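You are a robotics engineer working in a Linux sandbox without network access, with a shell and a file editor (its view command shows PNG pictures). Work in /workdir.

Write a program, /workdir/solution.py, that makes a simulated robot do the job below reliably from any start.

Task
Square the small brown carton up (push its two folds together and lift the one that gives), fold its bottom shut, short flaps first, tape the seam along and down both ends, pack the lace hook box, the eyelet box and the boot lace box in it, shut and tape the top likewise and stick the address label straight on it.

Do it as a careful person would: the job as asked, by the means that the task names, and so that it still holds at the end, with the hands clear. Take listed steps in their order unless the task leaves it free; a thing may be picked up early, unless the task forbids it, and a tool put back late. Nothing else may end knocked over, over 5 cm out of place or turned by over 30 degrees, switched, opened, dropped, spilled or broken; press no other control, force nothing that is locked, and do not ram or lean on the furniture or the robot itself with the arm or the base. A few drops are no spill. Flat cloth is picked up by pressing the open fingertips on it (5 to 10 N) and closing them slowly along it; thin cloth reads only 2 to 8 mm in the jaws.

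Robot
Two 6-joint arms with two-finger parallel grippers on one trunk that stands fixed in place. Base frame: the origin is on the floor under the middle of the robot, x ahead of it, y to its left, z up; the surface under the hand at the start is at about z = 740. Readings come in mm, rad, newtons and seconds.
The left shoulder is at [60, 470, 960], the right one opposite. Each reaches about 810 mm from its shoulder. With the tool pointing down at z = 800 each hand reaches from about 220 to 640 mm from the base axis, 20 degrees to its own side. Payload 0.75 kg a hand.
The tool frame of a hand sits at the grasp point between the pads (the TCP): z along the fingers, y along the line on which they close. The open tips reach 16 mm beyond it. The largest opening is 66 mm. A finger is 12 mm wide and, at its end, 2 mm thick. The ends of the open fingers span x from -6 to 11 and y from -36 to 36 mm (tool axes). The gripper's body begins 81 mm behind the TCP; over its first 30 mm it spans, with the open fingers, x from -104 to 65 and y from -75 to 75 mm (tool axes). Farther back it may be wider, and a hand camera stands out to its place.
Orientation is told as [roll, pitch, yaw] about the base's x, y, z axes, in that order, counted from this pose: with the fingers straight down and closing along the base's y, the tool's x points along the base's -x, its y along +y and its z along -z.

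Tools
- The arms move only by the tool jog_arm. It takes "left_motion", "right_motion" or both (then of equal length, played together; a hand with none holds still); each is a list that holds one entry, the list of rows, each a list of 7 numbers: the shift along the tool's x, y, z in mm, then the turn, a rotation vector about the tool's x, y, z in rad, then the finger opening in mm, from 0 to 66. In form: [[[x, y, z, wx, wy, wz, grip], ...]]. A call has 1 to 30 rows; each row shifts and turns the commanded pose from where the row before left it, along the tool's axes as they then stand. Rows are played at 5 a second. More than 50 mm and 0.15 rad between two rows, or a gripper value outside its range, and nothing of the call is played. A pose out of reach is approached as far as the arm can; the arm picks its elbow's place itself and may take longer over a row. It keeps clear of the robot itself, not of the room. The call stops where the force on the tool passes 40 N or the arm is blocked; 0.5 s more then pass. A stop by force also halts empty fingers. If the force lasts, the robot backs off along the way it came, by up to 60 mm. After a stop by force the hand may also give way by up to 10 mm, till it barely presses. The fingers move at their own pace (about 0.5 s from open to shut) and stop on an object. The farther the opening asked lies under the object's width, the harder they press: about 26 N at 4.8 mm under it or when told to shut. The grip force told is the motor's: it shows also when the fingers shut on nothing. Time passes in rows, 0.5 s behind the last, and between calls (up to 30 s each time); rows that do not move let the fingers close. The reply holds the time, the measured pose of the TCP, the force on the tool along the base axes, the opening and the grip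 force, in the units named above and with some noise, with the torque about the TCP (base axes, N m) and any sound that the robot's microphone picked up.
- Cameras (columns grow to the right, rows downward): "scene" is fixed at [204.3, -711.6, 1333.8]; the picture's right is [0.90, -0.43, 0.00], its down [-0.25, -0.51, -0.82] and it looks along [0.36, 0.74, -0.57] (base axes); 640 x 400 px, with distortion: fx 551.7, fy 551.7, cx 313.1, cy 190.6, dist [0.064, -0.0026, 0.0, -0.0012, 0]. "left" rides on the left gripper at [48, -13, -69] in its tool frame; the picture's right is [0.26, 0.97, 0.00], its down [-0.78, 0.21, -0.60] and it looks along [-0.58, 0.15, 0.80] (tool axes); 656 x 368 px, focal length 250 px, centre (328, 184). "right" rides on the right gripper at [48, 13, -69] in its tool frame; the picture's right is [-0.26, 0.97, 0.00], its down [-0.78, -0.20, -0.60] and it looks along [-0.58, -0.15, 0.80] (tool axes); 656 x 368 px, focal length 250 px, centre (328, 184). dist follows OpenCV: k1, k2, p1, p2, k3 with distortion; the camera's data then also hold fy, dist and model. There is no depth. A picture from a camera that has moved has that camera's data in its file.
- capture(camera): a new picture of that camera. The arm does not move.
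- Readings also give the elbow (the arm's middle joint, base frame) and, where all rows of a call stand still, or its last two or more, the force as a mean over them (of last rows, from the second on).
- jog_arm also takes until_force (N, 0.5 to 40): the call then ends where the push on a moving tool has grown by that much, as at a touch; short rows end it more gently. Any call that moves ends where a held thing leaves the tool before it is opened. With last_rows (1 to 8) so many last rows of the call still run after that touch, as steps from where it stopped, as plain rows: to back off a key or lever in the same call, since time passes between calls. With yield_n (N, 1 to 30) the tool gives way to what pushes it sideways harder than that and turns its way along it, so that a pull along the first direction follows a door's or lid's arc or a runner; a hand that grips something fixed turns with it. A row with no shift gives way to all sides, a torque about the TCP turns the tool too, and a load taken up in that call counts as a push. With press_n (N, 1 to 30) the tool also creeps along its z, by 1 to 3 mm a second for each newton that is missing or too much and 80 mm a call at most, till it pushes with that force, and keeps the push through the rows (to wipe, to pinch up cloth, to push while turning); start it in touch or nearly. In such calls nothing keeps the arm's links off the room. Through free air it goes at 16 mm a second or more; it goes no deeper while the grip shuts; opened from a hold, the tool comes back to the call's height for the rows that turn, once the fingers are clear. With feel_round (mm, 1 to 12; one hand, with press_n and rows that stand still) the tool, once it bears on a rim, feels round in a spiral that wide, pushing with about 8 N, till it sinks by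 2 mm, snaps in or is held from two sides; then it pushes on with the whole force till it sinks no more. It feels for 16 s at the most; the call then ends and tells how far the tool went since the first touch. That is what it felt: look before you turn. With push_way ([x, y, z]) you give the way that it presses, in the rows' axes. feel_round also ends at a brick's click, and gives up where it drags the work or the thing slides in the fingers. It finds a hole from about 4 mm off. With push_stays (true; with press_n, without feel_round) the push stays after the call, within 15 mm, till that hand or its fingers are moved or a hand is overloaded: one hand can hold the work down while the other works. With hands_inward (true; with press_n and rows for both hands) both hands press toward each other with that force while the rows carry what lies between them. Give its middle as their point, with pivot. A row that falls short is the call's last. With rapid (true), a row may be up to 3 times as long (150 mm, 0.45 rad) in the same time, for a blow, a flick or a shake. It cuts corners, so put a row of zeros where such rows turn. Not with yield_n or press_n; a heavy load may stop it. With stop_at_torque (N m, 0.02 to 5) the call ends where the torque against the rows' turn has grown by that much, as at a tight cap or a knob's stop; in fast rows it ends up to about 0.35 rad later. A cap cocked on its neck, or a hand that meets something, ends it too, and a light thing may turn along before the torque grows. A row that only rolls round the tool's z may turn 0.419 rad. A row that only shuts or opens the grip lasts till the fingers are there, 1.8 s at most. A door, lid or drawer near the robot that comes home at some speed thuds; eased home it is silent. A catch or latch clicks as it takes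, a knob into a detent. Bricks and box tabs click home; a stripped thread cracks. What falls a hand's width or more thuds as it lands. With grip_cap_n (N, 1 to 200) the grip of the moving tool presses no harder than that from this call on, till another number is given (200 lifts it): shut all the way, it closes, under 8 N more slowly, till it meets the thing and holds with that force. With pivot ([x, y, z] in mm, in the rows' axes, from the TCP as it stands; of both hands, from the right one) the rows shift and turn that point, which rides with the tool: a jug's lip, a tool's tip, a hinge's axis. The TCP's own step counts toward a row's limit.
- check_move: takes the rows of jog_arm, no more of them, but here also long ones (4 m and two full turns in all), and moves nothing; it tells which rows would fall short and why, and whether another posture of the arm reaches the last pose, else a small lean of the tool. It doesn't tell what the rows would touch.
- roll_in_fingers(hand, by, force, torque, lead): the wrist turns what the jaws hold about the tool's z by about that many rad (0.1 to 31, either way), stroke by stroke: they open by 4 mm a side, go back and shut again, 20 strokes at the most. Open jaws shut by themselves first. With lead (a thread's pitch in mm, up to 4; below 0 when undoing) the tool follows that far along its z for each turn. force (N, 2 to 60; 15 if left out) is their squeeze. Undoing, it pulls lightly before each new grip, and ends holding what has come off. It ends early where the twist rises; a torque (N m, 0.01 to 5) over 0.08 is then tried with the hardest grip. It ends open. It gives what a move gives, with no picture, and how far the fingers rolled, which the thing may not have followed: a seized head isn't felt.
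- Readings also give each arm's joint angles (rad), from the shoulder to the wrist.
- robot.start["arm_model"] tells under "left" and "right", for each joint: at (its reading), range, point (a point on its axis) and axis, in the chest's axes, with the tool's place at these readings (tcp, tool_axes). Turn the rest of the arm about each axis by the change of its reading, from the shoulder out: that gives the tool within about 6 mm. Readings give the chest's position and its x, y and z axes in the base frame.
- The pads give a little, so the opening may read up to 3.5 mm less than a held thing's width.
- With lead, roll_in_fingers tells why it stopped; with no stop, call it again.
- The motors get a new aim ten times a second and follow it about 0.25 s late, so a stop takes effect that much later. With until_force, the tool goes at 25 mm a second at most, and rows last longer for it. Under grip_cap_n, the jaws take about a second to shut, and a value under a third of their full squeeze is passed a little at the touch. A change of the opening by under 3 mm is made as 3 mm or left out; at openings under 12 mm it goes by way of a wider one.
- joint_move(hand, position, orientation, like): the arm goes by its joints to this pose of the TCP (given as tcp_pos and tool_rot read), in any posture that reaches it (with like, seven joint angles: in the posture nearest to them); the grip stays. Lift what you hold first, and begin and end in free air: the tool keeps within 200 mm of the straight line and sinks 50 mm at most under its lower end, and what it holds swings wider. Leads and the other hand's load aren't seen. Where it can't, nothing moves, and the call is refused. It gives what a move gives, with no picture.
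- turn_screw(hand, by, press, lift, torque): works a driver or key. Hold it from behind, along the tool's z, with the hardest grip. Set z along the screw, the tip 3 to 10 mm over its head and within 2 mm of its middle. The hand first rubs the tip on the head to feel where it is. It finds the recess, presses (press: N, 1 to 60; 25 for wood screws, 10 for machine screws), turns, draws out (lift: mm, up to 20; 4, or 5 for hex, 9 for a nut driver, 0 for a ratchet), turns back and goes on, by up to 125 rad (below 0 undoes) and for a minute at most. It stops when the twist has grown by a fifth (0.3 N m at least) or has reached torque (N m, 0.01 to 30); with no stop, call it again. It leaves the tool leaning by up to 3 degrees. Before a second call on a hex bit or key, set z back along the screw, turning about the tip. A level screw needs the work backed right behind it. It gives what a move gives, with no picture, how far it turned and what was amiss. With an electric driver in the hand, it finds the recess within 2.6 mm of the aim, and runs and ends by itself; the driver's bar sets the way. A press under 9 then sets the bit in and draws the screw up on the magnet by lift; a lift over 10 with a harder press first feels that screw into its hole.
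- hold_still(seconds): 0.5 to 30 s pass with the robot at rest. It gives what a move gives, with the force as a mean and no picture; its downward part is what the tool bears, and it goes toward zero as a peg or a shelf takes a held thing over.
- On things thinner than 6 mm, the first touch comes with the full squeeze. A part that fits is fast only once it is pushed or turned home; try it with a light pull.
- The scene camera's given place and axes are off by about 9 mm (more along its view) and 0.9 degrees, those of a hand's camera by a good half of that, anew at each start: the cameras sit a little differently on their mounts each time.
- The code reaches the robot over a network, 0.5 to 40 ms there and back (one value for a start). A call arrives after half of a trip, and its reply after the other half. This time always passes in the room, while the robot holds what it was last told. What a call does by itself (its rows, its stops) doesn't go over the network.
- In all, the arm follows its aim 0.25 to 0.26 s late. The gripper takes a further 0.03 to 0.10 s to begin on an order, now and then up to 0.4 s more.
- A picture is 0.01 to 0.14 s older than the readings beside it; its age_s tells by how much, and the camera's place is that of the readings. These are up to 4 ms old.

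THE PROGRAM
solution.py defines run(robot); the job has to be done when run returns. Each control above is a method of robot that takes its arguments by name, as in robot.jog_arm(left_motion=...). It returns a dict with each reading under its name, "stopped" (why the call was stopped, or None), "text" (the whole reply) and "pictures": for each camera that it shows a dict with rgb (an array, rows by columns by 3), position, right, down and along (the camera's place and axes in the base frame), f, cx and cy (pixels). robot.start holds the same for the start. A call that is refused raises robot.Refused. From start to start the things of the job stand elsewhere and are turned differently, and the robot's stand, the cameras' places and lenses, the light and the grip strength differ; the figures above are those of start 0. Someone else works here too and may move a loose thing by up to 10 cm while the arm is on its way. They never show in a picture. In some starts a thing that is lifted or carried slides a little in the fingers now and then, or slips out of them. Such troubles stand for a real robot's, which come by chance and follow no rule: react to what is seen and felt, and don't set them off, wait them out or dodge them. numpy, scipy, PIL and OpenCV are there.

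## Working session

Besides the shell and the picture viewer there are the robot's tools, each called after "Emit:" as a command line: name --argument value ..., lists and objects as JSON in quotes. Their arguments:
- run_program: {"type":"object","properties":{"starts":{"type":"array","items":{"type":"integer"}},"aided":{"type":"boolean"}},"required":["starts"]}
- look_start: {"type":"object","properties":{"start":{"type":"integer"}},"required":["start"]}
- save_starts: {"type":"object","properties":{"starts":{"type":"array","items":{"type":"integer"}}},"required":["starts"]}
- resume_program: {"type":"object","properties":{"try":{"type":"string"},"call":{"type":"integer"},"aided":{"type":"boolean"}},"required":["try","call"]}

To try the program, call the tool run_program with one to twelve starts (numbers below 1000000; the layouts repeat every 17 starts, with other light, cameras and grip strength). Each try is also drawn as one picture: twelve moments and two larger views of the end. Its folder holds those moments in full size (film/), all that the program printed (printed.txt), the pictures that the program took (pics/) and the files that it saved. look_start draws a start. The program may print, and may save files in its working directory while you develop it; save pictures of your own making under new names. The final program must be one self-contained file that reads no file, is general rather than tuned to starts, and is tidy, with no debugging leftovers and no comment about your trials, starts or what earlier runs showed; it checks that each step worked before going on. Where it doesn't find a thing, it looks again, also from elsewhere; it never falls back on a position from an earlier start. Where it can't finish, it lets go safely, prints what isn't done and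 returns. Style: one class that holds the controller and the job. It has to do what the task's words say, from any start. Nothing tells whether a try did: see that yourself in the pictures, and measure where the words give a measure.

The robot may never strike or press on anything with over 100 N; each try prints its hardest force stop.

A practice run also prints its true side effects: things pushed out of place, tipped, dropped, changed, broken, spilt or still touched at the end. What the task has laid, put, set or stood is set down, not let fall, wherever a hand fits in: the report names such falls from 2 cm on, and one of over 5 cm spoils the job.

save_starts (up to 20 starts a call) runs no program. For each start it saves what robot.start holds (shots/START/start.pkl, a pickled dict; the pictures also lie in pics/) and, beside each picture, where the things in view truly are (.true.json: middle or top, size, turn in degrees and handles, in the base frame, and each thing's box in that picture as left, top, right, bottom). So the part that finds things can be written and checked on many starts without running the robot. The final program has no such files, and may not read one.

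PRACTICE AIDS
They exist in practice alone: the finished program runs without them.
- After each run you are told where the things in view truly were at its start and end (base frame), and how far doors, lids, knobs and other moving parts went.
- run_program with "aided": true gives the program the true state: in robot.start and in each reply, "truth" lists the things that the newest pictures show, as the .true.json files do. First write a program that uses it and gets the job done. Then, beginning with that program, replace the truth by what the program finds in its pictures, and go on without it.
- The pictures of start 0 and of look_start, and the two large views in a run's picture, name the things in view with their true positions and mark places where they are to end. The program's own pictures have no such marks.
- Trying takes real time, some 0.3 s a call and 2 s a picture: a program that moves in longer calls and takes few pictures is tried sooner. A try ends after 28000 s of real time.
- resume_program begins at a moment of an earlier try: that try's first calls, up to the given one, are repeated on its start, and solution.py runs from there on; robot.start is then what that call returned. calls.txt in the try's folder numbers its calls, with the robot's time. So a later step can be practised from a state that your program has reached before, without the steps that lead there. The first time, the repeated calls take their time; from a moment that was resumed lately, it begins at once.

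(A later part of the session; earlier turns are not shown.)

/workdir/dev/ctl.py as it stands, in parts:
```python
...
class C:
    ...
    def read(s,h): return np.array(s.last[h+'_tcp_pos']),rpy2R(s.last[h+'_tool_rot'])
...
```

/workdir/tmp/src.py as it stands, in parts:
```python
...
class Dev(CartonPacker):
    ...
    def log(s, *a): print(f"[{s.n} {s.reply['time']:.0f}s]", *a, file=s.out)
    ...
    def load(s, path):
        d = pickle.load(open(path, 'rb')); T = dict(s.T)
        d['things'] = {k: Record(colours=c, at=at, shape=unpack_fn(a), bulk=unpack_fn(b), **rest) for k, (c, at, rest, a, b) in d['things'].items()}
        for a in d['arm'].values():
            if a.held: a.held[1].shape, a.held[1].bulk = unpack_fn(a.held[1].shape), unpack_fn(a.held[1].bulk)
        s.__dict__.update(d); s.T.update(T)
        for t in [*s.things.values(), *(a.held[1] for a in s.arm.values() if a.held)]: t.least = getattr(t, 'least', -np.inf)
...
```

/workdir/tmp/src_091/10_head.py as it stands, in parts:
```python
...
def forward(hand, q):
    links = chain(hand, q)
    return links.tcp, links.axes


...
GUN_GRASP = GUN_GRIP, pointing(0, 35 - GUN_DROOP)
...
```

```bash
cd /workdir && for d in 091_start119 091_start127; do n=$(grep -n 'cannot reach' runs/$d/log.txt | head -1 | cut -d: -f1); head -$n runs/$d/log.txt | tail -14 | sed -e 's/{[^}]*}//' -e 's/ L tip[^R]*R tip/ R/' -e 's/axle[^]]*]//' | cut -c1-230; done
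```

```text
[310 678s]    .roll_on_top:1483  R[343.6 -174.4 921.4] m[2.5 0.8 3 ] F[5 5 9] w22.9 g26.8 ROLLER[4.6 12.3 11.4] turned[-1.2 4.4 6.4]  
[311 681s]   !! jog_arm ['heard: rip, rip'] [ 0.8  0.  18.2] [5.  5.5 9.5]
[311 681s]    .roll_on_top:1483  R[306.1 -202.3 919 ] m[0.6 0.4 4.1] F[5 6 10] w22.9 g27.1 ROLLER[-43.1 13.1 10.9] turned[-0.3 4.1 6.1]  
[312 684s]   !! jog_arm ['heard: rip, rip'] [-0.1  0.4 17.1] [ 4.8  5.9 10.5]
[312 684s]    .roll_on_top:1483  R[270.3 -229.5 915.5] m[1.6 1.6 5.4] F[5 6 10] w22.9 g27.9 ROLLER[-87.6 15.1 11.1] turned[-0.2 4.4 6.6]  
[313 685s]    .finish_tape:1534  R[284.9 -216.4 936.9] m[0.6 2.7 6.4] F[5 7 3] w21.7 g27.2 ROLLER[-89.6 15.8 17.8] turned[0.2 4.2 -0.8]  
[314 686s]    .finish_tape:1535  L tip[325.3 -122  918 ] m[-3.2 -2.8 2.9] F[-1 -3 23] ROLLER[-89.1 16.1 18.1] turned[-0.1 4.4 -0.6]  
[315 688s]    .round_near_edge:1518  R[259.2 -235.2 937.5] m[-0.1 3  9 ] F[6 3 3] w21.7 g26.7 ROLLER[-121.9  17.6  18.7] turned[0.2 4.5 -0.7]  
[316 689s]    .round_near_edge:1518  R[262.4 -237.5 917.9] m[3 0.8 9.4] F[2 -4 3] w21.7 g27.0 ROLLER[-118.4  13.4  0.7] turned[0.7 4.3 0 ]  
[317 690s]    .round_near_edge:1521  R[259.7 -238.3 932.9] m[0.3 0 6.4] F[-5  2 -13] w21.7 g26.8 ROLLER[-122.2  14.2  14.7] turned[0.4 4.1 -0.2]  
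[318 692s]    .round_near_edge:1518  R[251.4 -245.8 937.9] m[1.5 -0.2 9.4] F[ 3  0 -10] w21.7 g27.4 ROLLER[-134.5  13.7  19.4] turned[0.5 4.3 -0.3]  
[319 693s]    .round_near_edge:1518  R[251.5 -244.4 917.5] m[1.6 1.3 9 ] F[-1 -5 4] w21.7 g27.0 ROLLER[-134.3  13.8  -2.3] turned[0.4 4.1 -0.9]  
[320 694s]    .round_near_edge:1521  R[251 -245.8 934.5] m[1.1 -0.2 8 ] F[-4  4 -13] w21.7 g26.8 ROLLER[-135  14.5  15.7] turned[0.5 4.3 -0.4]  
[320 694s] TROUBLE tape1 the right arm cannot reach its place @shut_and_tape>finish_tape>round_near_edge>roll>move
[391 825s]   !! jog_arm ['heard: rip, rip'] [-0.6  3.6 16.8] [6.4 4.5 7.7]
[391 825s]    .roll_on_top:1483  R[276.8 -263  908 ] m[-2.8 -2.9 -3.5] F[6 4 8] w32.2 g21.1 ROLLER[53.4 1.9 11.3] turned[-3.6 2.1 16.1]  
[392 826s]    .finish_tape:1534  R[297.6 -244.4 937.5] m[2.8 4.7 7 ] F[8 2 4] w22.4 g20.6 ROLLER[43.2 6.1 11.3] turned[-0.1 2.3 4.1]  
[393 828s]    .finish_tape:1535  L tip[327.9 -140.8 917.3] m[-3.7 -3.5 2.2] F[-1 -6 21] ROLLER[41.2 6.8 10.5] turned[-0.2 2.3 3.4]  TRUE [ 295.4 -240.1  861. ] -140.0 tilt 90 W 87.2 
[394 829s]   !! jog_arm ['heard: rip'] [-0.7 -5.4 22.5] [ 6.7 -0.9  5.2]
[394 829s]    .round_near_edge:1518  R[274.5 -261.5 937.3] m[5.1 6 8.8] F[7 -1 5] w22.4 g20.7 ROLLER[11.9 7.4 10.3] turned[-0.5 2.2 3.4]  
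[395 831s]   !! jog_arm ['heard: rip'] [-0.6 -4.7 21.4] [ 6.1 -0.3 10.4]
[395 831s]    .round_near_edge:1518  R[280.6 -259.7 924.6] m[11.2 7.9 16.1] F[6 -0 10] w23.4 g20.6 ROLLER[27.6 7 10.4] turned[0.7 2.5 7 ]  
[396 832s]    .round_near_edge:1521  R[274.2 -263.8 934.2] m[4.9 3.8 7.7] F[-3 9 -9] w22.6 g20.9 ROLLER[14.8 8.8 11.3] turned[1.4 2.9 5 ]  
[397 833s]    .round_near_edge:1518  R[263.1 -270  935.4] m[3.5 4.6 6.9] F[4 0 -5] w22.6 g21.6 ROLLER[1.8 9.2 12.2] turned[0.3 2.3 5 ]  
[398 834s]   !! jog_arm ['heard: rip'] [-0.7 -2.6 21.6] [ 3.  -4.8 11.5]
[398 834s]    .round_near_edge:1518  R[271.6 -266.2 923.3] m[12  8.4 14.8] F[3 -5 12] w23.9 g21.3 ROLLER[17.2 5.3 9.6] turned[0.2 1.9 7.1]  
[399 836s]    .round_near_edge:1521  R[263.5 -270.5 932.6] m[3.9 4 6.1] F[-2 8 -9] w22.6 g21.5 ROLLER[3.8 7.9 12.1] turned[0.9 2.3 5.8]  
[399 836s] TROUBLE tape1 the right arm cannot reach its place @shut_and_tape>finish_tape>round_near_edge>roll>move
```

```bash
cd /workdir && d=091_start127; n=$(grep -n 'cannot reach' runs/$d/log.txt | head -1 | cut -d: -f1); head -$n runs/$d/log.txt | tail -44 | head -32 | sed -e 's/{[^}]*}//' -e 's/ L tip[^]]*]/ L/' -e 's/axle[^]]*]//' -e 's/R tip[^]]*]/R/' | cut -c1-230
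```

```text
[365 785s]    .start_tape:1509  L m[1 -0.1 3.6] F[-0 1 23] R m[-0.3 -1.3 -3.2] F[20 11 5] w21.8 g20.7 ROLLER[126.1  4.6 -28.3] turned[0.6 10.4 -0.4]  
[366 786s]    .start_tape:1509  L m[1 -0.1 3.6] F[1 1 23] R m[0.7 -1.5 -2.1] F[16 8 5] w21.8 g21.6 ROLLER[129.8  4.9  1.3] turned[1.3 10.5 -0.5]  
[367 788s]    .start_tape:1509  L m[-8.6 -4  3.7] F[-3 -2 22] R m[3.7 2.7 0.6] F[17 11 3] w22.4 g21.1 ROLLER[112.1  8.6  9.4] turned[1.1 10.6 3.3]  TRUE [ 354.9 -174.4  861. ] -137.0 tilt 90 W 88.9 
[368 789s]    .roll_on_top:1483  L m[-9.3 -4.5 3.4] F[-2 -1 21] R m[5.3 1.8 2.9] F[-4 -0 -1] w23.1 g20.9 ROLLER[114.1 12.6  4.5] turned[2.7 11.8 6.5]  TRUE [ 354.9 -174.4  861. ] -137.0 tilt 90 W 88.9 
[369 791s]   !! jog_arm ['heard: rip'] [-2.4 -0.1 22.5] [-0.9  1.7  3.7]
[369 791s]    .roll_on_top:1483  L m[-9.1 -4.6 3.4] F[-2 -0 22] R m[7 1.9 3 ] F[-1 2 4] w23.7 g21.5 ROLLER[114.4 12.4  4.5] turned[2.8 12.1 6.8]  TRUE [ 354.9 -174.4  861. ] -137.0 tilt 90 W 88.9 
[370 792s]    .finish_tape:1528  L m[-9.2 -0.1 -9.9] F[ 9 -24 -6] R m[1.5 -2.8 -4.7] F[2 4 3] w23.1 g21.5 ROLLER[117.4 17  -3.4] turned[3.7 13.8 6.2]  TRUE [ 346.9 -180.5  861. ] -136.0 tilt 90 W 88.9 
[371 794s]   !! jog_arm ['heard: snap'] [  6.7 -14.   -3.7] [-0.9  0.  -0.4]
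[371 794s]    .finish_tape:1528  L m[-0.8 -0.8 -2 ] F[ 7 -14 -4] R m[-2.5 -11.5 -14.2] F[-1 0 -0] w22.1 g21.2 ROLLER[137.8  7.5 -27 ] turned[0.5 12.2 -2.4]  TRUE [ 300.7 -225.8  861. ] -134.0 tilt 90 W 88.9 
[372 795s]    .finish_tape:1528  L m[-1.7 -0.9 -1.4] F[-3 15 2] R m[-2.8 -11.9 -14.8] F[-2 1 -0] w22.1 g21.3 ROLLER[137.1  7.5 -28 ] turned[0.8 12.1 -2.6]  
[373 796s]    .finish_tape:1529  L m[-2.4 -3.4 3.3] F[1 -4 16] R m[-2.8 -12.1 -15.3] F[-2 0 -1] w22.1 g21.4 ROLLER[137.3  7.9 -27.9] turned[0.3 12.4 -2.4]  
[374 799s]    .roll_on_top:1483  L m[-2.7 -3.7 3 ] F[-0 -2 18] R m[-2.4 -10.9 -17.2] F[15 8 2] w22.1 g21.3 ROLLER[116  5.7 -27.4] turned[-0.5 10.8 2.6]  
[375 800s]    .roll_on_top:1483  L m[-2.7 -3.7 3 ] F[-0 -2 18] R m[-3 -11.6 -15.2] F[-5  0 -11] w22.1 g20.7 ROLLER[116.4  4.5 -25.3] turned[0.2 10.6 3.4]  
[376 801s]    .roll_on_top:1483  L m[-2.6 -3.6 3 ] F[-1 -2 17] R m[-2.1 -12.3 -15.3] F[-5 -2 -8] w22.1 g21.0 ROLLER[115.4  4.5 -26.4] turned[0.1 10.7 3.1]  
[377 802s]    .roll_on_top:1483  L m[-2.7 -3.6 3 ] F[-0 -2 17] R m[-0.4 -1 -1.8] F[12 6 2] w21.8 g20.8 ROLLER[128.5  1  -2.6] turned[-0.5 8.5 -0.4]  
[378 804s]    .roll_on_top:1483  L m[-2.7 -3.6 2.9] F[-1 -1 17] R m[1.7 -2.5 -0.6] F[12 3 2] w21.8 g20.6 ROLLER[129.4  4.9 -3.2] turned[0.9 6.6 -1 ]  
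[379 805s]    .roll_on_top:1483  L m[-3.8 -4  2.5] F[-1 -1 17] R m[-2.4 -10.1 -14.8] F[-7 -2 -10] w22.1 g20.9 ROLLER[116.7  6.1 -29.7] turned[0.8 6.9 2.4]  TRUE [ 298.7 -226.8  861. ] -135.0 tilt 90 W 88.8 
[380 806s]    .roll_on_top:1483  L m[-3.7 -3.9 2.5] F[-1 -1 16] R m[0.7 -2.9 -1.8] F[12 5 3] w21.8 g21.0 ROLLER[132.1  1.6 -5.4] turned[1.2 5.3 -0.5]  
[381 808s]    .roll_on_top:1483  L m[-3.6 -3.9 2.5] F[-0 -2 16] R m[0.6 -0.3 2.5] F[-10 -2 -11] w21.8 g20.8 ROLLER[127.8 -21.3 -1.2] turned[0.6 5.6 -0.8]  
[382 809s]    .roll_on_top:1483  L m[-3.5 -3.8 2.5] F[-0 0 16] R m[-2.9 -12.5 -13.8] F[-6 -2 -11] w22.6 g20.8 ROLLER[115.4 -17.3 -27 ] turned[1.9 7.9 3.7]  
[383 810s]    .roll_on_top:1483  L m[-3.5 -3.8 2.5] F[-1 -1 17] R m[-0.4 -1.1 -0.6] F[11 5 3] w21.8 g21.0 ROLLER[128.3 -12.2 -4.8] turned[0.4 7.8 -0.7]  
[384 811s]    .roll_on_top:1483  L m[-3.4 -3.7 2.5] F[-1 -0 17] R m[-0.2 0.3 2.8] F[-10 -2 -11] w21.8 g21.0 ROLLER[124.8 -27  -1.8] turned[0.4 7.9 -1.2]  
[385 812s]    .roll_on_top:1483  L m[-3.3 -3.7 2.5] F[-0 -1 17] R m[-4 -11.4 -14.7] F[-7 -1 -10] w22.6 g21.0 ROLLER[115.4 -24.7 -28.2] turned[1.9 9.8 4 ]  
[386 813s]    .roll_on_top:1483  L m[-3.3 -3.7 2.5] F[-0 -1 17] R m[0.3 -0.7 -1.9] F[12 5 2] w21.8 g21.4 ROLLER[126.3 -22.9 -6.5] turned[0.3 9.2 -0.9]  
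[387 816s]    .roll_on_top:1483  L m[-3.3 -3.4 2.5] F[-1 -0 17] R m[3.4 -3.5 -0.1] F[11 5 2] w21.8 g21.0 ROLLER[135.6  7  -7.8] turned[1.3 3.1 -1 ]  
[388 817s]    .roll_on_top:1483  L m[-4.9 -4.1 2.3] F[-2 6 17] R m[-2.5 -11.6 -15.7] F[-5 -3 -10] w22.1 g21.1 ROLLER[117.4  2.4 -36.6] turned[-0.5 2.5 2.1]  TRUE [ 298.6 -226.8  861. ] -135.0 tilt 90 W 88.7 
[389 820s]   !! jog_arm ['heard: rip'] [-1.7  4.6 15.1] [15.7 11.4  0.4]
[389 820s]    .roll_on_top:1483  L m[-4.3 -3.9 2.7] F[-2 5 15] R m[3.1 -5.2 -9.6] F[16 11 0] w24.4 g21.0 ROLLER[116  1.2 -17.3] turned[2.3 5.1 8 ]  TRUE [ 294.4 -237.3  861. ] -139.0 tilt 90 W 87.2 
[390 823s]   !! jog_arm ['heard: rip'] [-0.6  1.7 15.8] [8.9 6.  6.4]
[390 823s]    .roll_on_top:1483  L m[-4 -3.5 2.4] F[-1 2 16] R m[1.1 -2.8 -3.7] F[9 6 6] w32.2 g21.0 ROLLER[102.4 -1.1 10.5] turned[-1.2 2.9 15.9]  TRUE [ 294.4 -240.1  861. ] -140.0 tilt 90 W 87.2 
[391 825s]   !! jog_arm ['heard: rip, rip'] [-0.6  3.6 16.8] [6.4 4.5 7.7]
[391 825s]    .roll_on_top:1483  L m[-4 -3.5 2.4] F[-1 4 17] R m[-2.8 -2.9 -3.5] F[6 4 8] w32.2 g21.1 ROLLER[53.4 1.9 11.3] turned[-3.6 2.1 16.1]  
```

```bash
cd /workdir && cat > dev/t26.py <<'EOF'
import pickle,glob,re,sys
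exec(open('/workdir/src/10_head.py').read())
np.set_printoptions(precision=2,suppress=True,linewidth=200)
for d in sorted(glob.glob('/workdir/runs/08[89]*')+glob.glob('/workdir/runs/09[01]*')):
    T=pickle.load(open(d+'/trace.pkl','rb')); stage=''
    for l in open(d+'/log.txt'):
        if '=====' in l: stage=l.split()[-1]
        if 'left the tool' in l and 'TROUBLE' not in l:
            n=int(l[1:].split()[0]); t=[t for t in T if t['n']==n]
            if not t: continue
            p,R=forward(t[0]['h'],t[0]['q']); G=R@GUN_GRASP[1].T
            print(d[-3:],n,stage,t[0]['h'],t[0]['who'],t[0]['rows'],re.search(r'row \d+',l)[0],p.round(),'up in gun axes',G[2] if 'tape' in stage else '')
EOF
python3 dev/t26.py
```

```text
t11 223 crease1 right fingers 4 row 2 [326. -92. 892.] up in gun axes 
t11 244 crease1 right fingers 4 row 3 [ 345. -258.  895.] up in gun axes 
t12 207 crease1 right fingers 4 row 4 [ 313. -116.  906.] up in gun axes 
t27 203 crease1 right fingers 4 row 2 [ 321. -114.  892.] up in gun axes 
t27 224 crease1 right fingers 4 row 2 [ 340. -276.  894.] up in gun axes 
t34 237 crease1 right fingers 4 row 2 [ 350. -266.  895.] up in gun axes 
t34 734 crease2 right fingers 4 row 3 [ 294. -234.  827.] up in gun axes 
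t34 788 crease2 right fingers 4 row 3 [ 306. -222.  826.] up in gun axes 
t11 209 exp right play 8 row 8 [ 379. -438.  858.] up in gun axes 
t26 254 exp right play 8 row 7 [ 438. -541.  851.] up in gun axes 
101 634 crease2 right fingers 7 row 2 [ 284. -260.  827.] up in gun axes 
102 529 tape1 right sweep 11 row 12 [ 420. -586. 1006.] up in gun axes [-0.32  0.12  0.94]
103 308 tape1 right play 8 row 8 [ 408. -498.  856.] up in gun axes [-0.09  0.03  1.  ]
104 205 crease1 right fingers 7 row 3 [322. -94. 895.] up in gun axes 
104 224 crease1 right fingers 7 row 3 [ 346. -259.  891.] up in gun axes 
104 598 crease2 right fingers 7 row 2 [ 299. -234.  825.] up in gun axes 
105 229 crease1 right fingers 7 row 1 [ 330. -248.  896.] up in gun axes 
107 194 crease1 right fingers 7 row 1 [ 320. -107.  898.] up in gun axes 
109 219 crease1 right fingers 7 row 6 [ 343. -284.  897.] up in gun axes 
111 605 crease2 right fingers 7 row 2 [ 290. -251.  827.] up in gun axes 
113 233 crease1 right fingers 7 row 2 [325. -97. 893.] up in gun axes 
115 271 crease1 right fingers 7 row 3 [315. -98. 898.] up in gun axes 
115 290 crease1 right fingers 7 row 1 [ 346. -264.  897.] up in gun axes 
115 649 crease2 right fingers 7 row 4 [ 395. -103.  832.] up in gun axes 
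115 666 crease2 right fingers 7 row 2 [ 288. -247.  826.] up in gun axes 
116 197 crease1 right fingers 7 row 3 [ 326. -115.  898.] up in gun axes 
116 216 crease1 right fingers 7 row 2 [ 361. -276.  894.] up in gun axes 
116 561 crease2 right fingers 7 row 2 [ 291. -243.  827.] up in gun axes 
117 235 crease1 right fingers 7 row 1 [ 311. -126.  901.] up in gun axes 
117 257 crease1 right fingers 7 row 2 [ 330. -288.  897.] up in gun axes 
117 633 crease2 right fingers 7 row 2 [ 386. -113.  836.] up in gun axes 
117 653 crease2 right fingers 7 row 2 [ 278. -253.  830.] up in gun axes 
119 654 pack2 right play 5 row 5 [262. -12. 835.] up in gun axes 
123 199 crease1 right fingers 7 row 7 [ 318. -108.  896.] up in gun axes 
123 345 tape1 right sweep 13 row 9 [ 372. -630.  881.] up in gun axes [-0.01 -0.13  0.99]
124 207 crease1 right fingers 7 row 3 [ 342. -274.  893.] up in gun axes 
125 211 crease1 right fingers 7 row 2 [ 342. -278.  893.] up in gun axes 
126 208 crease1 right fingers 7 row 2 [ 325. -113.  896.] up in gun axes 
126 535 pack0 left play 5 row 5 [318. 321. 845.] up in gun axes 
126 637 pack1 right sweep 26 row 18 [ 422.  -27. 1126.] up in gun axes 
127 194 crease1 right fingers 7 row 2 [325. -88. 899.] up in gun axes 
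127 283 tape1 right play 8 row 8 [ 411. -544.  864.] up in gun axes [-0.09  0.03  1.  ]
128 225 crease1 right fingers 7 row 3 [335. -99. 891.] up in gun axes 
128 617 crease2 right fingers 7 row 2 [ 296. -246.  828.] up in gun axes 
129 213 crease1 right fingers 7 row 2 [ 319. -115.  897.] up in gun axes 
129 234 crease1 right fingers 7 row 2 [ 341. -278.  895.] up in gun axes 
129 588 crease2 right fingers 7 row 2 [ 290. -247.  827.] up in gun axes 
130 842 tape2 right sweep 21 row 5 [ 310. -587.  947.] up in gun axes [-0.3   0.05  0.95]
131 217 crease1 right fingers 7 row 2 [ 335. -282.  896.] up in gun axes 
```

```bash
cd /workdir && for d in runs/090_* runs/091_*; do echo -n "${d: -3} "; grep -E 'fetch_gun.*ROLLER' $d/log.txt | sed -E 's/.* (w[0-9.]+ g[0-9.]+).*turned(\[[^]]*\]).*/\1 \2/' | tr '\n' '|'; grep -E 'return_gun.*ROLLER|set_down.*ROLLER' $d/log.txt | sed -E 's/.*turned(\[[^]]*\]).*/ ret\1/' | head -1; echo; done | grep -v '^$' | cut -c1-220; grep -E '^\[(33[6-9]|34[0-9]) ' runs/091_start123/log.txt | sed -e 's/{[^}]*}//' | cut -c1-260
```

```text
101 w21.6 g32.2 [0.7 -0.4 -0.8]|w21.6 g32.9 [1.1 -0.1 -0.7]| ret[0.8 0.2 -5.5]
102 w21.7 g26.7 [-1.6 0  0.3]|w21.7 g27.4 [1.7 0.8 0.6]|w21.7 g26.7 [1.1 2 0.7]| ret[-0.5 7.3 0.2]
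103 [308 660s]    .fetch_gun:1418  R tip[628.4 -502.2 836.3] m[0 0 0] F[2 -2 -2] ROLLER[ 14.5 -418.7 -145.5] turned[-0 -5.6 1.9] axle[-0 57.3] TRUE [ 372.3 -171.3  861. ] -146.0 tilt 90 W 87.3 {'leftB': 92, 'frontB': 89,
104 w21.7 g33.2 [0.6 0.2 1 ]|w21.7 g32.8 [0.6 0.3 1.4]| ret[1.9 0.4 -4.1]
105 w21.8 g25.4 [0.8 -0.5 0.1]| ret[1.5 -0.5 -5.6]
107 w21.6 g33.4 [0.9 -0  0.2]|w21.6 g33.1 [1.9 0.8 0.1]| ret[ 2 -20.6  0.2]
109 w21.7 g31.2 [0.5 -0.1 -0.7]| ret[-1.2 0.3 -6.2]
111 w21.7 g33.1 [0.1 0.9 0.2]|w21.7 g32.8 [0.3 0.9 0.2]| ret[0.7 0.4 -5.3]
113 w21.8 g23.7 [-0.3 1  0.1]| ret[0.3 0.8 -5.2]
115 w21.8 g27.5 [-1.6 0.4 0.7]| ret[1.8 1 -4.9]
116 w21.7 g28.0 [-1.5 0.3 -1 ]|w21.7 g28.2 [-1.7 0.9 -0.9]| ret[0.9 0.3 -6.2]
117 w21.9 g22.1 [-1.6 0.1 -0.3]|w21.9 g22.1 [1.5 0.7 -0.2]| ret[0.8 0.4 -5.8]
119 w21.7 g27.0 [1.1 0.1 0.3]|w21.7 g27.0 [1.2 2.2 0.8]|w21.7 g27.1 [0.5 0.1 0.5]|w21.7 g27.1 [-1.3 -1  1.1]| ret[-3.1 7  0.5]
123 w21.8 g31.5 [-1.5 -0.9 0.6]|
124 w21.7 g31.1 [1 -1.7 0.2]| ret[-2 -1.8 -5.2]
125 w21.6 g33.0 [-1.1 -0.4 -0.4]|w21.6 g33.2 [-1.1 -0.9 -0.3]| ret[-3.4 8.4 -0.4]
126 w21.8 g32.9 [1.8 2.7 -0.7]|w21.8 g32.4 [1.8 0.8 -0.7]|w21.8 g33.3 [-1.1 1.2 -1.1]| ret[-0.9 2 -0.9]
127 [283 639s]    .fetch_gun:1435  R tip[628.7 -547.8 838.3] m[0 0 0] F[2 -2 0] ROLLER[-23.9 -458.7 -145.5] turned[0.3 -6.5 -1.3] axle[-0 57.3] TRUE [ 371.4 -174.9  861. ] -145.0 tilt 90 W 88.3 {'leftB': 90, 'frontB': 89
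128 w21.7 g28.3 [-1.5 2 -0.3]|w21.7 g27.9 [0.4 3.4 -0.6]| ret[-1.1 2.2 -5.7]
129 w21.8 g25.9 [-1.6 -0.2 -0.5]|w21.8 g26.1 [-2.5 2 -0.6]| ret[0.6 -0.1 -6.5]
130 w21.6 g24.8 [0.9 -0.4 0.1]|w21.6 g24.8 [-1.2 0.4 0.4]| ret[0.5 -2.9 -3.6]
131 w21.6 g33.3 [0  1.3 -0.8]|w21.6 g33.4 [0.3 -0.6 -0.6]| ret[-3.1 7.1 -1.1]
132 
134 
[336 683s]   !! jog_arm ['heard: snap'] [-2.3  4.4 23.1] [-10.1  -7.3 -12.2]
[336 683s]    .finish_tape:1542  L tip[335 -138.8 918.3] m[-4.8 -1.8 3.2] F[-2 4 23] R tip[289.9 -233.7 878 ] m[1.3 2.4 1.7] F[-10 -7 -12] w23.8 g31.8 ROLLER[-115.4  -5.6 -58.1] turned[2.2 -1.3 -7.2] axle[-2.1 -0 ] 
[337 685s]    .finish_tape:1543  L tip[335.1 -138.8 918.4] m[-4.7 -1.8 3.3] F[-2 5 23] R tip[262.2 -257.5 867.6] m[-0.2 -3 -1.9] F[4 2 -9] w23.4 g32.3 ROLLER[-152.4  -8.3 -66 ] turned[1.8 -1 -6.9] axle[-2.3 -0.1] 
[338 687s]    .finish_tape:1543  L tip[335.1 -138.9 918.4] m[-4.7 -1.8 3.3] F[-2 4 24] R tip[262.5 -253.4 957 ] m[0.1 1.1 -2.5] F[-5 -2 -13] w23.4 g32.1 ROLLER[-151  -4.9  22.8] turned[1.5 -0.9 -7.3] axle[-2 -0] 
[339 688s]    .finish_tape:1544  L tip[336 -138.5 925.5] m[-3.7 -1.5 -1.6] F[0 0 -7] ROLLER[-149.3  -5.6  24 ] turned[1.8 -1 -6.9] axle[-2.3 -0.1] 
[343 695s]   !! jog_arm ["right hand out of reach, approached as far as the arm can: row 2 (row 2: the arm can't take that pose from this posture; short by 5.0 mm and 0.035 rad)"] [ 1.4 -4.4 -4.4] [ 0.2 -0.5  2.4]
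[345 700s]   !! jog_arm ['stopped in row 9 (right hand): the held thing left the tool; the commanded pose is now the measured one'] [-2.1  7.8 -3.3] [ 1.4 -1.  -0.3]
[345 700s] TROUBLE tape1 the move was stopped (stopped in row 9 (right hand): the held thing left the tool; the commanded pose is now the measured one) @shut_and_tape>return_gun>travel>sweep
```

```bash
cd /workdir && ls runs/091_start126 runs/091_start123; cat runs/091_start126/printed.txt | head; cat dev/st.sh; grep -E '^\[(34[5-9]|35[0-9]) ' runs/091_start123/log.txt | sed -e 's/{[^}]*}//' | cut -c1-260 | head; grep -E 'tape gun' runs/091_start123/log.txt | tail -3 | cut -c1-250;  grep -E 'measure tape gun' runs/090_start102/log.txt | tail -3 | cut -c1-250; grep -E 'measure tape gun' runs/091_start130/log.txt | tail -3 | cut -c1-250
```

```text
runs/091_start123:
calls.txt
film
film.png
log.txt
pics
printed.txt
shots.pkl
solution.py
trace.pkl

runs/091_start126:
calls.txt
film
film.png
log.txt
pics
printed.txt
shots.pkl
solution.py
trace.pkl
Trouble in tape1: there is no free way for the right arm.
Trouble in tape1: the right arm did not get to its place.
Trouble in pack0: the move was stopped (stopped in row 5 (left hand): the held thing left the tool; the commanded pose is now the measured one).
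Trouble in pack1: the move was stopped (stopped in row 18 (right hand): the held thing left the tool; the commanded pose is now the measured one).
Trouble in pack1: there is no room for the right hand.
#!/bin/bash
# status of runs: st.sh RUN...
cd /workdir/runs; for r in "$@"; do for d in ${r}_start*; do echo "== $d: $(grep -h SAVED $d/log.txt | sed -E 's/.*_([a-z0-9]+) call ([0-9]+)/\1:\2/' | tr '\n' ' ') $(grep -h 'END' $d/log.txt)"; grep -hE "TROUBLE|GAVE|EXC|stopped|left the|thud|Error" $d/log.txt | sed -E 's/\(the readings are[^)]*\)//; s/; the commanded pose is now the measured one//' | cut -c1-${W:-190} | head -${N:-8}; done; done
[345 700s]   !! jog_arm ['stopped in row 9 (right hand): the held thing left the tool; the commanded pose is now the measured one'] [-2.1  7.8 -3.3] [ 1.4 -1.  -0.3]
[345 700s] TROUBLE tape1 the move was stopped (stopped in row 9 (right hand): the held thing left the tool; the commanded pose is now the measured one) @shut_and_tape>return_gun>travel>sweep
[351 710s]    .fingers:493  L tip[334.2 -141.8 1044.3] m[0.7 -0.5 4 ] F[0 1 -6] 
[357 722s]    .fingers:493  L tip[378.9 470.2 1099.7] m[-2.3 0.2 0.1] F[7 -1 2] 
[486 932s]   measure tape gun [108, 109, 110, 111] from [ 450. -640.  -60.  769.] to [ 465.7 -620.3  -54.2  769. ] sup 0.31 sh 0.43 TRUE [459.0, -615.0, 769.0] -32.0 tilt 180
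[494 949s]   measure tape gun [112, 113, 114, 115] from [ 425. -690.  -30.  769.] to [ 420.3 -723.7  -14.   769. ] sup 0.24 sh 0.37 TRUE [459.0, -615.0, 769.0] -32.0 tilt 180
[502 960s] TROUBLE tape1 the tape gun was not found @shut_and_tape>inspect>refresh>find
[563 1131s]   measure tape gun [86, 87] from [ 455. -460.  -60.  769.] to [ 500.1 -515.2  -68.3  769. ] sup 0.15 sh 0.35 TRUE [472.0, -429.0, 767.0] -38.0 tilt 176
[571 1144s]   measure tape gun [88, 89, 90, 91] from [ 420. -380.  -40.  769.] to [ 486.5 -430.9  -44.3  769. ] sup 0.33 sh 0.66 TRUE [472.0, -429.0, 767.0] -38.0 tilt 176
[579 1157s]   measure tape gun [92, 93, 94, 95] from [ 460. -460.  -50.  769.] to [ 463.3 -440.9  -52.2  769. ] sup 0.90 sh 0.79 TRUE [472.0, -429.0, 767.0] -38.0 tilt 176
[930 1768s]   measure tape gun [137, 138] from [ 415. -640.  -60.  769.] to [ 445.6 -711.3  -71.7  769. ] sup 0.23 sh 0.92 TRUE [394.0, -539.0, 767.0] 110.0 tilt 176
[938 1781s]   measure tape gun [139, 140, 141, 142] from [ 470. -640.  -60.  769.] to [ 428.8 -785.9  -88.7  769. ] sup 0.05 sh 0.96 TRUE [394.0, -539.0, 767.0] 110.0 tilt 176
[946 1793s]   measure tape gun [143, 144, 145, 146] from [ 420. -640.  -60.  769.] to [ 429.1 -751.1  -84.4  769. ] sup 0.13 sh 0.94 TRUE [394.0, -539.0, 767.0] 110.0 tilt 176
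```

```bash
cd /workdir && cat > dev/t27.py <<'EOF'
import pickle,glob,re,sys
exec(open('/workdir/src/10_head.py').read())
np.set_printoptions(precision=2,suppress=True,linewidth=200)
for d in sys.argv[1:]:
    T=[t for t in pickle.load(open('/workdir/runs/'+d+'/trace.pkl','rb')) if t['h']=='right']
    for a,b in zip(T,T[1:]):
        if b['held'] and b['who']=='sweep':
            q=np.linspace(a['q'],b['q'],20); p,R=forward('right',q); G=R@GUN_GRASP[1].T; k=G[:,2,2].argmin()
            print(d[-3:],b['n'],b['rows'],np.degrees(a['q']).round(),'->',np.degrees(b['q']).round(),'min up',G[k,2],'z',p[:,2].min().round(),p[:,2].max().round())
EOF
python3 dev/t27.py 091_start123 090_start102 091_start124 | cut -c1-200 | head -30; python3 dev/t27.py 091_start130 | tail -8
```

```text
123 295 16 [-49.   9. 148. -91. -52.  31.] -> [-26. -41. 126. -57. -17.  30.] min up [ 0.61 -0.46  0.64] z 853.0 1300.0
123 297 23 [-26. -41. 126. -57. -17.  30.] -> [ -18.  -45.  114. -176.  -12.  176.] min up [ 0.61 -0.46  0.64] z 1300.0 1352.0
123 299 27 [ -18.  -45.  114. -176.  -12.  176.] -> [ -18.  -46.  114. -170.  -10.  174.] min up [0.65 0.05 0.76] z 1352.0 1371.0
123 302 29 [ -18.  -46.  114. -170.  -10.  174.] -> [-100.  -53.  103.  -64.  -63.  155.] min up [0.83 0.45 0.32] z 1366.0 1497.0
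123 304 8 [-100.  -53.  103.  -64.  -63.  155.] -> [-64. -37.  88. -40. -20. 141.] min up [ 0.72  0.61 -0.33] z 1497.0 1582.0
123 308 21 [-64. -37.  88. -40. -20. 141.] -> [31. 12. 67. 30. 79. 82.] min up [ 0.38  0.82 -0.42] z 1137.0 1582.0
123 341 10 [  6. -60. 129.  44.  88.  60.] -> [-25. -24. 139. -19.  17.  41.] min up [-0.76  0.65 -0.02] z 1003.0 1134.0
123 343 7 [-25. -24. 139. -19.  17.  41.] -> [-30. -19. 142.  28.   6. -21.] min up [-0.23  0.23  0.94] z 979.0 1003.0
123 345 13 [-30. -19. 142.  28.   6. -21.] -> [-52.   8. 148. -73. -51.  19.] min up [-0.   -0.29  0.96] z 881.0 979.0
102 293 3 [-18.   9. 148. -53. -40.  25.] -> [-16.   6. 140. -41. -19.  29.] min up [-0.22  0.    0.98] z 861.0 874.0
102 295 21 [-16.   6. 140. -41. -19.  29.] -> [35. 16. 62. 29. 78. 81.] min up [-0.89  0.46  0.01] z 874.0 1139.0
102 332 14 [-55. -68. 154.  64. 122.   1.] -> [-34. -38. 156.  17.  18.  36.] min up [-0.54  0.84  0.02] z 947.0 1068.0
102 335 7 [-34. -38. 156.  17.  18.  36.] -> [-22.  13. 151. -48. -54.  15.] min up [-0.45  0.6   0.67] z 865.0 953.0
102 395 3 [-16.  11. 145. -49. -39.  24.] -> [-11.   4. 139. -51. -17.  37.] min up [-0.22 -0.02  0.98] z 859.0 887.0
102 397 23 [-11.   4. 139. -51. -17.  37.] -> [ -8.  -6. 137. -20.  -2.  16.] min up [-0.22 -0.02  0.98] z 887.0 947.0
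102 403 7 [ -8.  -6. 137. -20.  -2.  16.] -> [   1.  -27.  141.  156.  -16. -146.] min up [-0.18 -0.05  0.98] z 947.0 1017.0
102 407 37 [   1.  -27.  141.  156.  -16. -146.] -> [36. 20. 56. 31. 82. 78.] min up [-0.81  0.59 -0.02] z 1013.0 1231.0
102 418 19 [ 37.  44.  22.  29. 112.  99.] -> [ 31. -17.  82. 110.  15. -56.] min up [-0.87  0.49 -0.1 ] z 1080.0 1488.0
102 422 38 [ 31. -17.  82. 110.  15. -56.] -> [  -9.   -5.  144. -175.   52.  154.] min up [0.71 0.63 0.3 ] z 1051.0 1488.0
102 423 6 [  -9.   -5.  144. -175.   52.  154.] -> [  -8.  -21.  146. -135.   17.  132.] min up [ 0.48 -0.37  0.79] z 1011.0 1051.0
102 426 13 [  -8.  -21.  146. -135.   17.  132.] -> [  -8.  -24.  148. -167.    3.  168.] min up [ 0.09 -0.16  0.98] z 992.0 1011.0
102 430 16 [  -8.  -24.  148. -167.    3.  168.] -> [-19.  13. 148. -44. -51.  16.] min up [-0.44  0.17  0.88] z 863.0 992.0
102 489 6 [-17.  11. 144. -51. -39.  25.] -> [-23.  -7. 138. -61. -18.  49.] min up [-0.09  0.04  0.99] z 861.0 971.0
102 491 21 [-23.  -7. 138. -61. -18.  49.] -> [ -18.  -19.  129. -154.   -6.  168.] min up [0.03 0.24 0.97] z 971.0 1078.0
102 498 29 [ -18.  -19.  129. -154.   -6.  168.] -> [36. 20. 56. 31. 82. 77.] min up [-0.89  0.45  0.01] z 1078.0 1198.0
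102 529 11 [ -4. -48. 124.  48.  96.  40.] -> [-17. -18. 131.  -4.  24.  15.] min up [-0.75  0.66  0.  ] z 1006.0 1143.0
124 284 3 [-16.   6. 154. -15. -36.   7.] -> [-10.  -8. 145.  -6. -19.  17.] min up [-0.03  0.19  0.98] z 855.0 946.0
124 287 35 [-10.  -8. 145.  -6. -19.  17.] -> [32. 15. 65. 28. 78. 80.] min up [-0.9   0.43  0.04] z 946.0 1128.0
124 319 11 [  2. -57. 127.  43.  89.  54.] -> [ -4. -23. 139.  15.  22.  34.] min up [-0.76  0.65  0.03] z 984.0 1138.0
124 321 6 [ -4. -23. 139.  15.  22.  34.] -> [-17.  10. 159. -13. -51.   4.] min up [-0.45  0.55  0.7 ] z 858.0 984.0
130 831 18 [   1.  -27.  152.  174.    8. -148.] -> [   1.  -27.  152.  174.    6. -149.] min up [-0.02  0.41  0.91] z 983.0 993.0
130 833 21 [   1.  -27.  152.  174.    6. -149.] -> [   0.  -27.  152.  176.    5. -151.] min up [-0.09  0.37  0.93] z 979.0 983.0
130 835 18 [   0.  -27.  152.  176.    5. -151.] -> [  -1.  -27.  152.  175.    2. -151.] min up [-0.09  0.37  0.93] z 974.0 979.0
130 840 16 [  -1.  -27.  152.  175.    2. -151.] -> [  -1.  -28.  152.  174.    1. -150.] min up [-0.13  0.34  0.93] z 973.0 974.0
130 842 21 [  -1.  -28.  152.  174.    1. -150.] -> [ -0. -26. 150. 122. -43. -82.] min up [-0.4   0.23  0.89] z 928.0 973.0
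130 848 7 [ -0. -26. 150. 122. -43. -82.] -> [ 17. -29. 138.  89. -18. -59.] min up [0.14 0.4  0.91] z 947.0 1093.0
130 850 8 [ 17. -29. 138.  89. -18. -59.] -> [ 40. -40. 130.   1.  61.  -0.] min up [-0.55  0.01  0.84] z 1053.0 1122.0
130 852 20 [ 40. -40. 130.   1.  61.  -0.] -> [-45. -58. 137.  -2.  67.   5.] min up [-0.55  0.01  0.84] z 1053.0 1060.0
```

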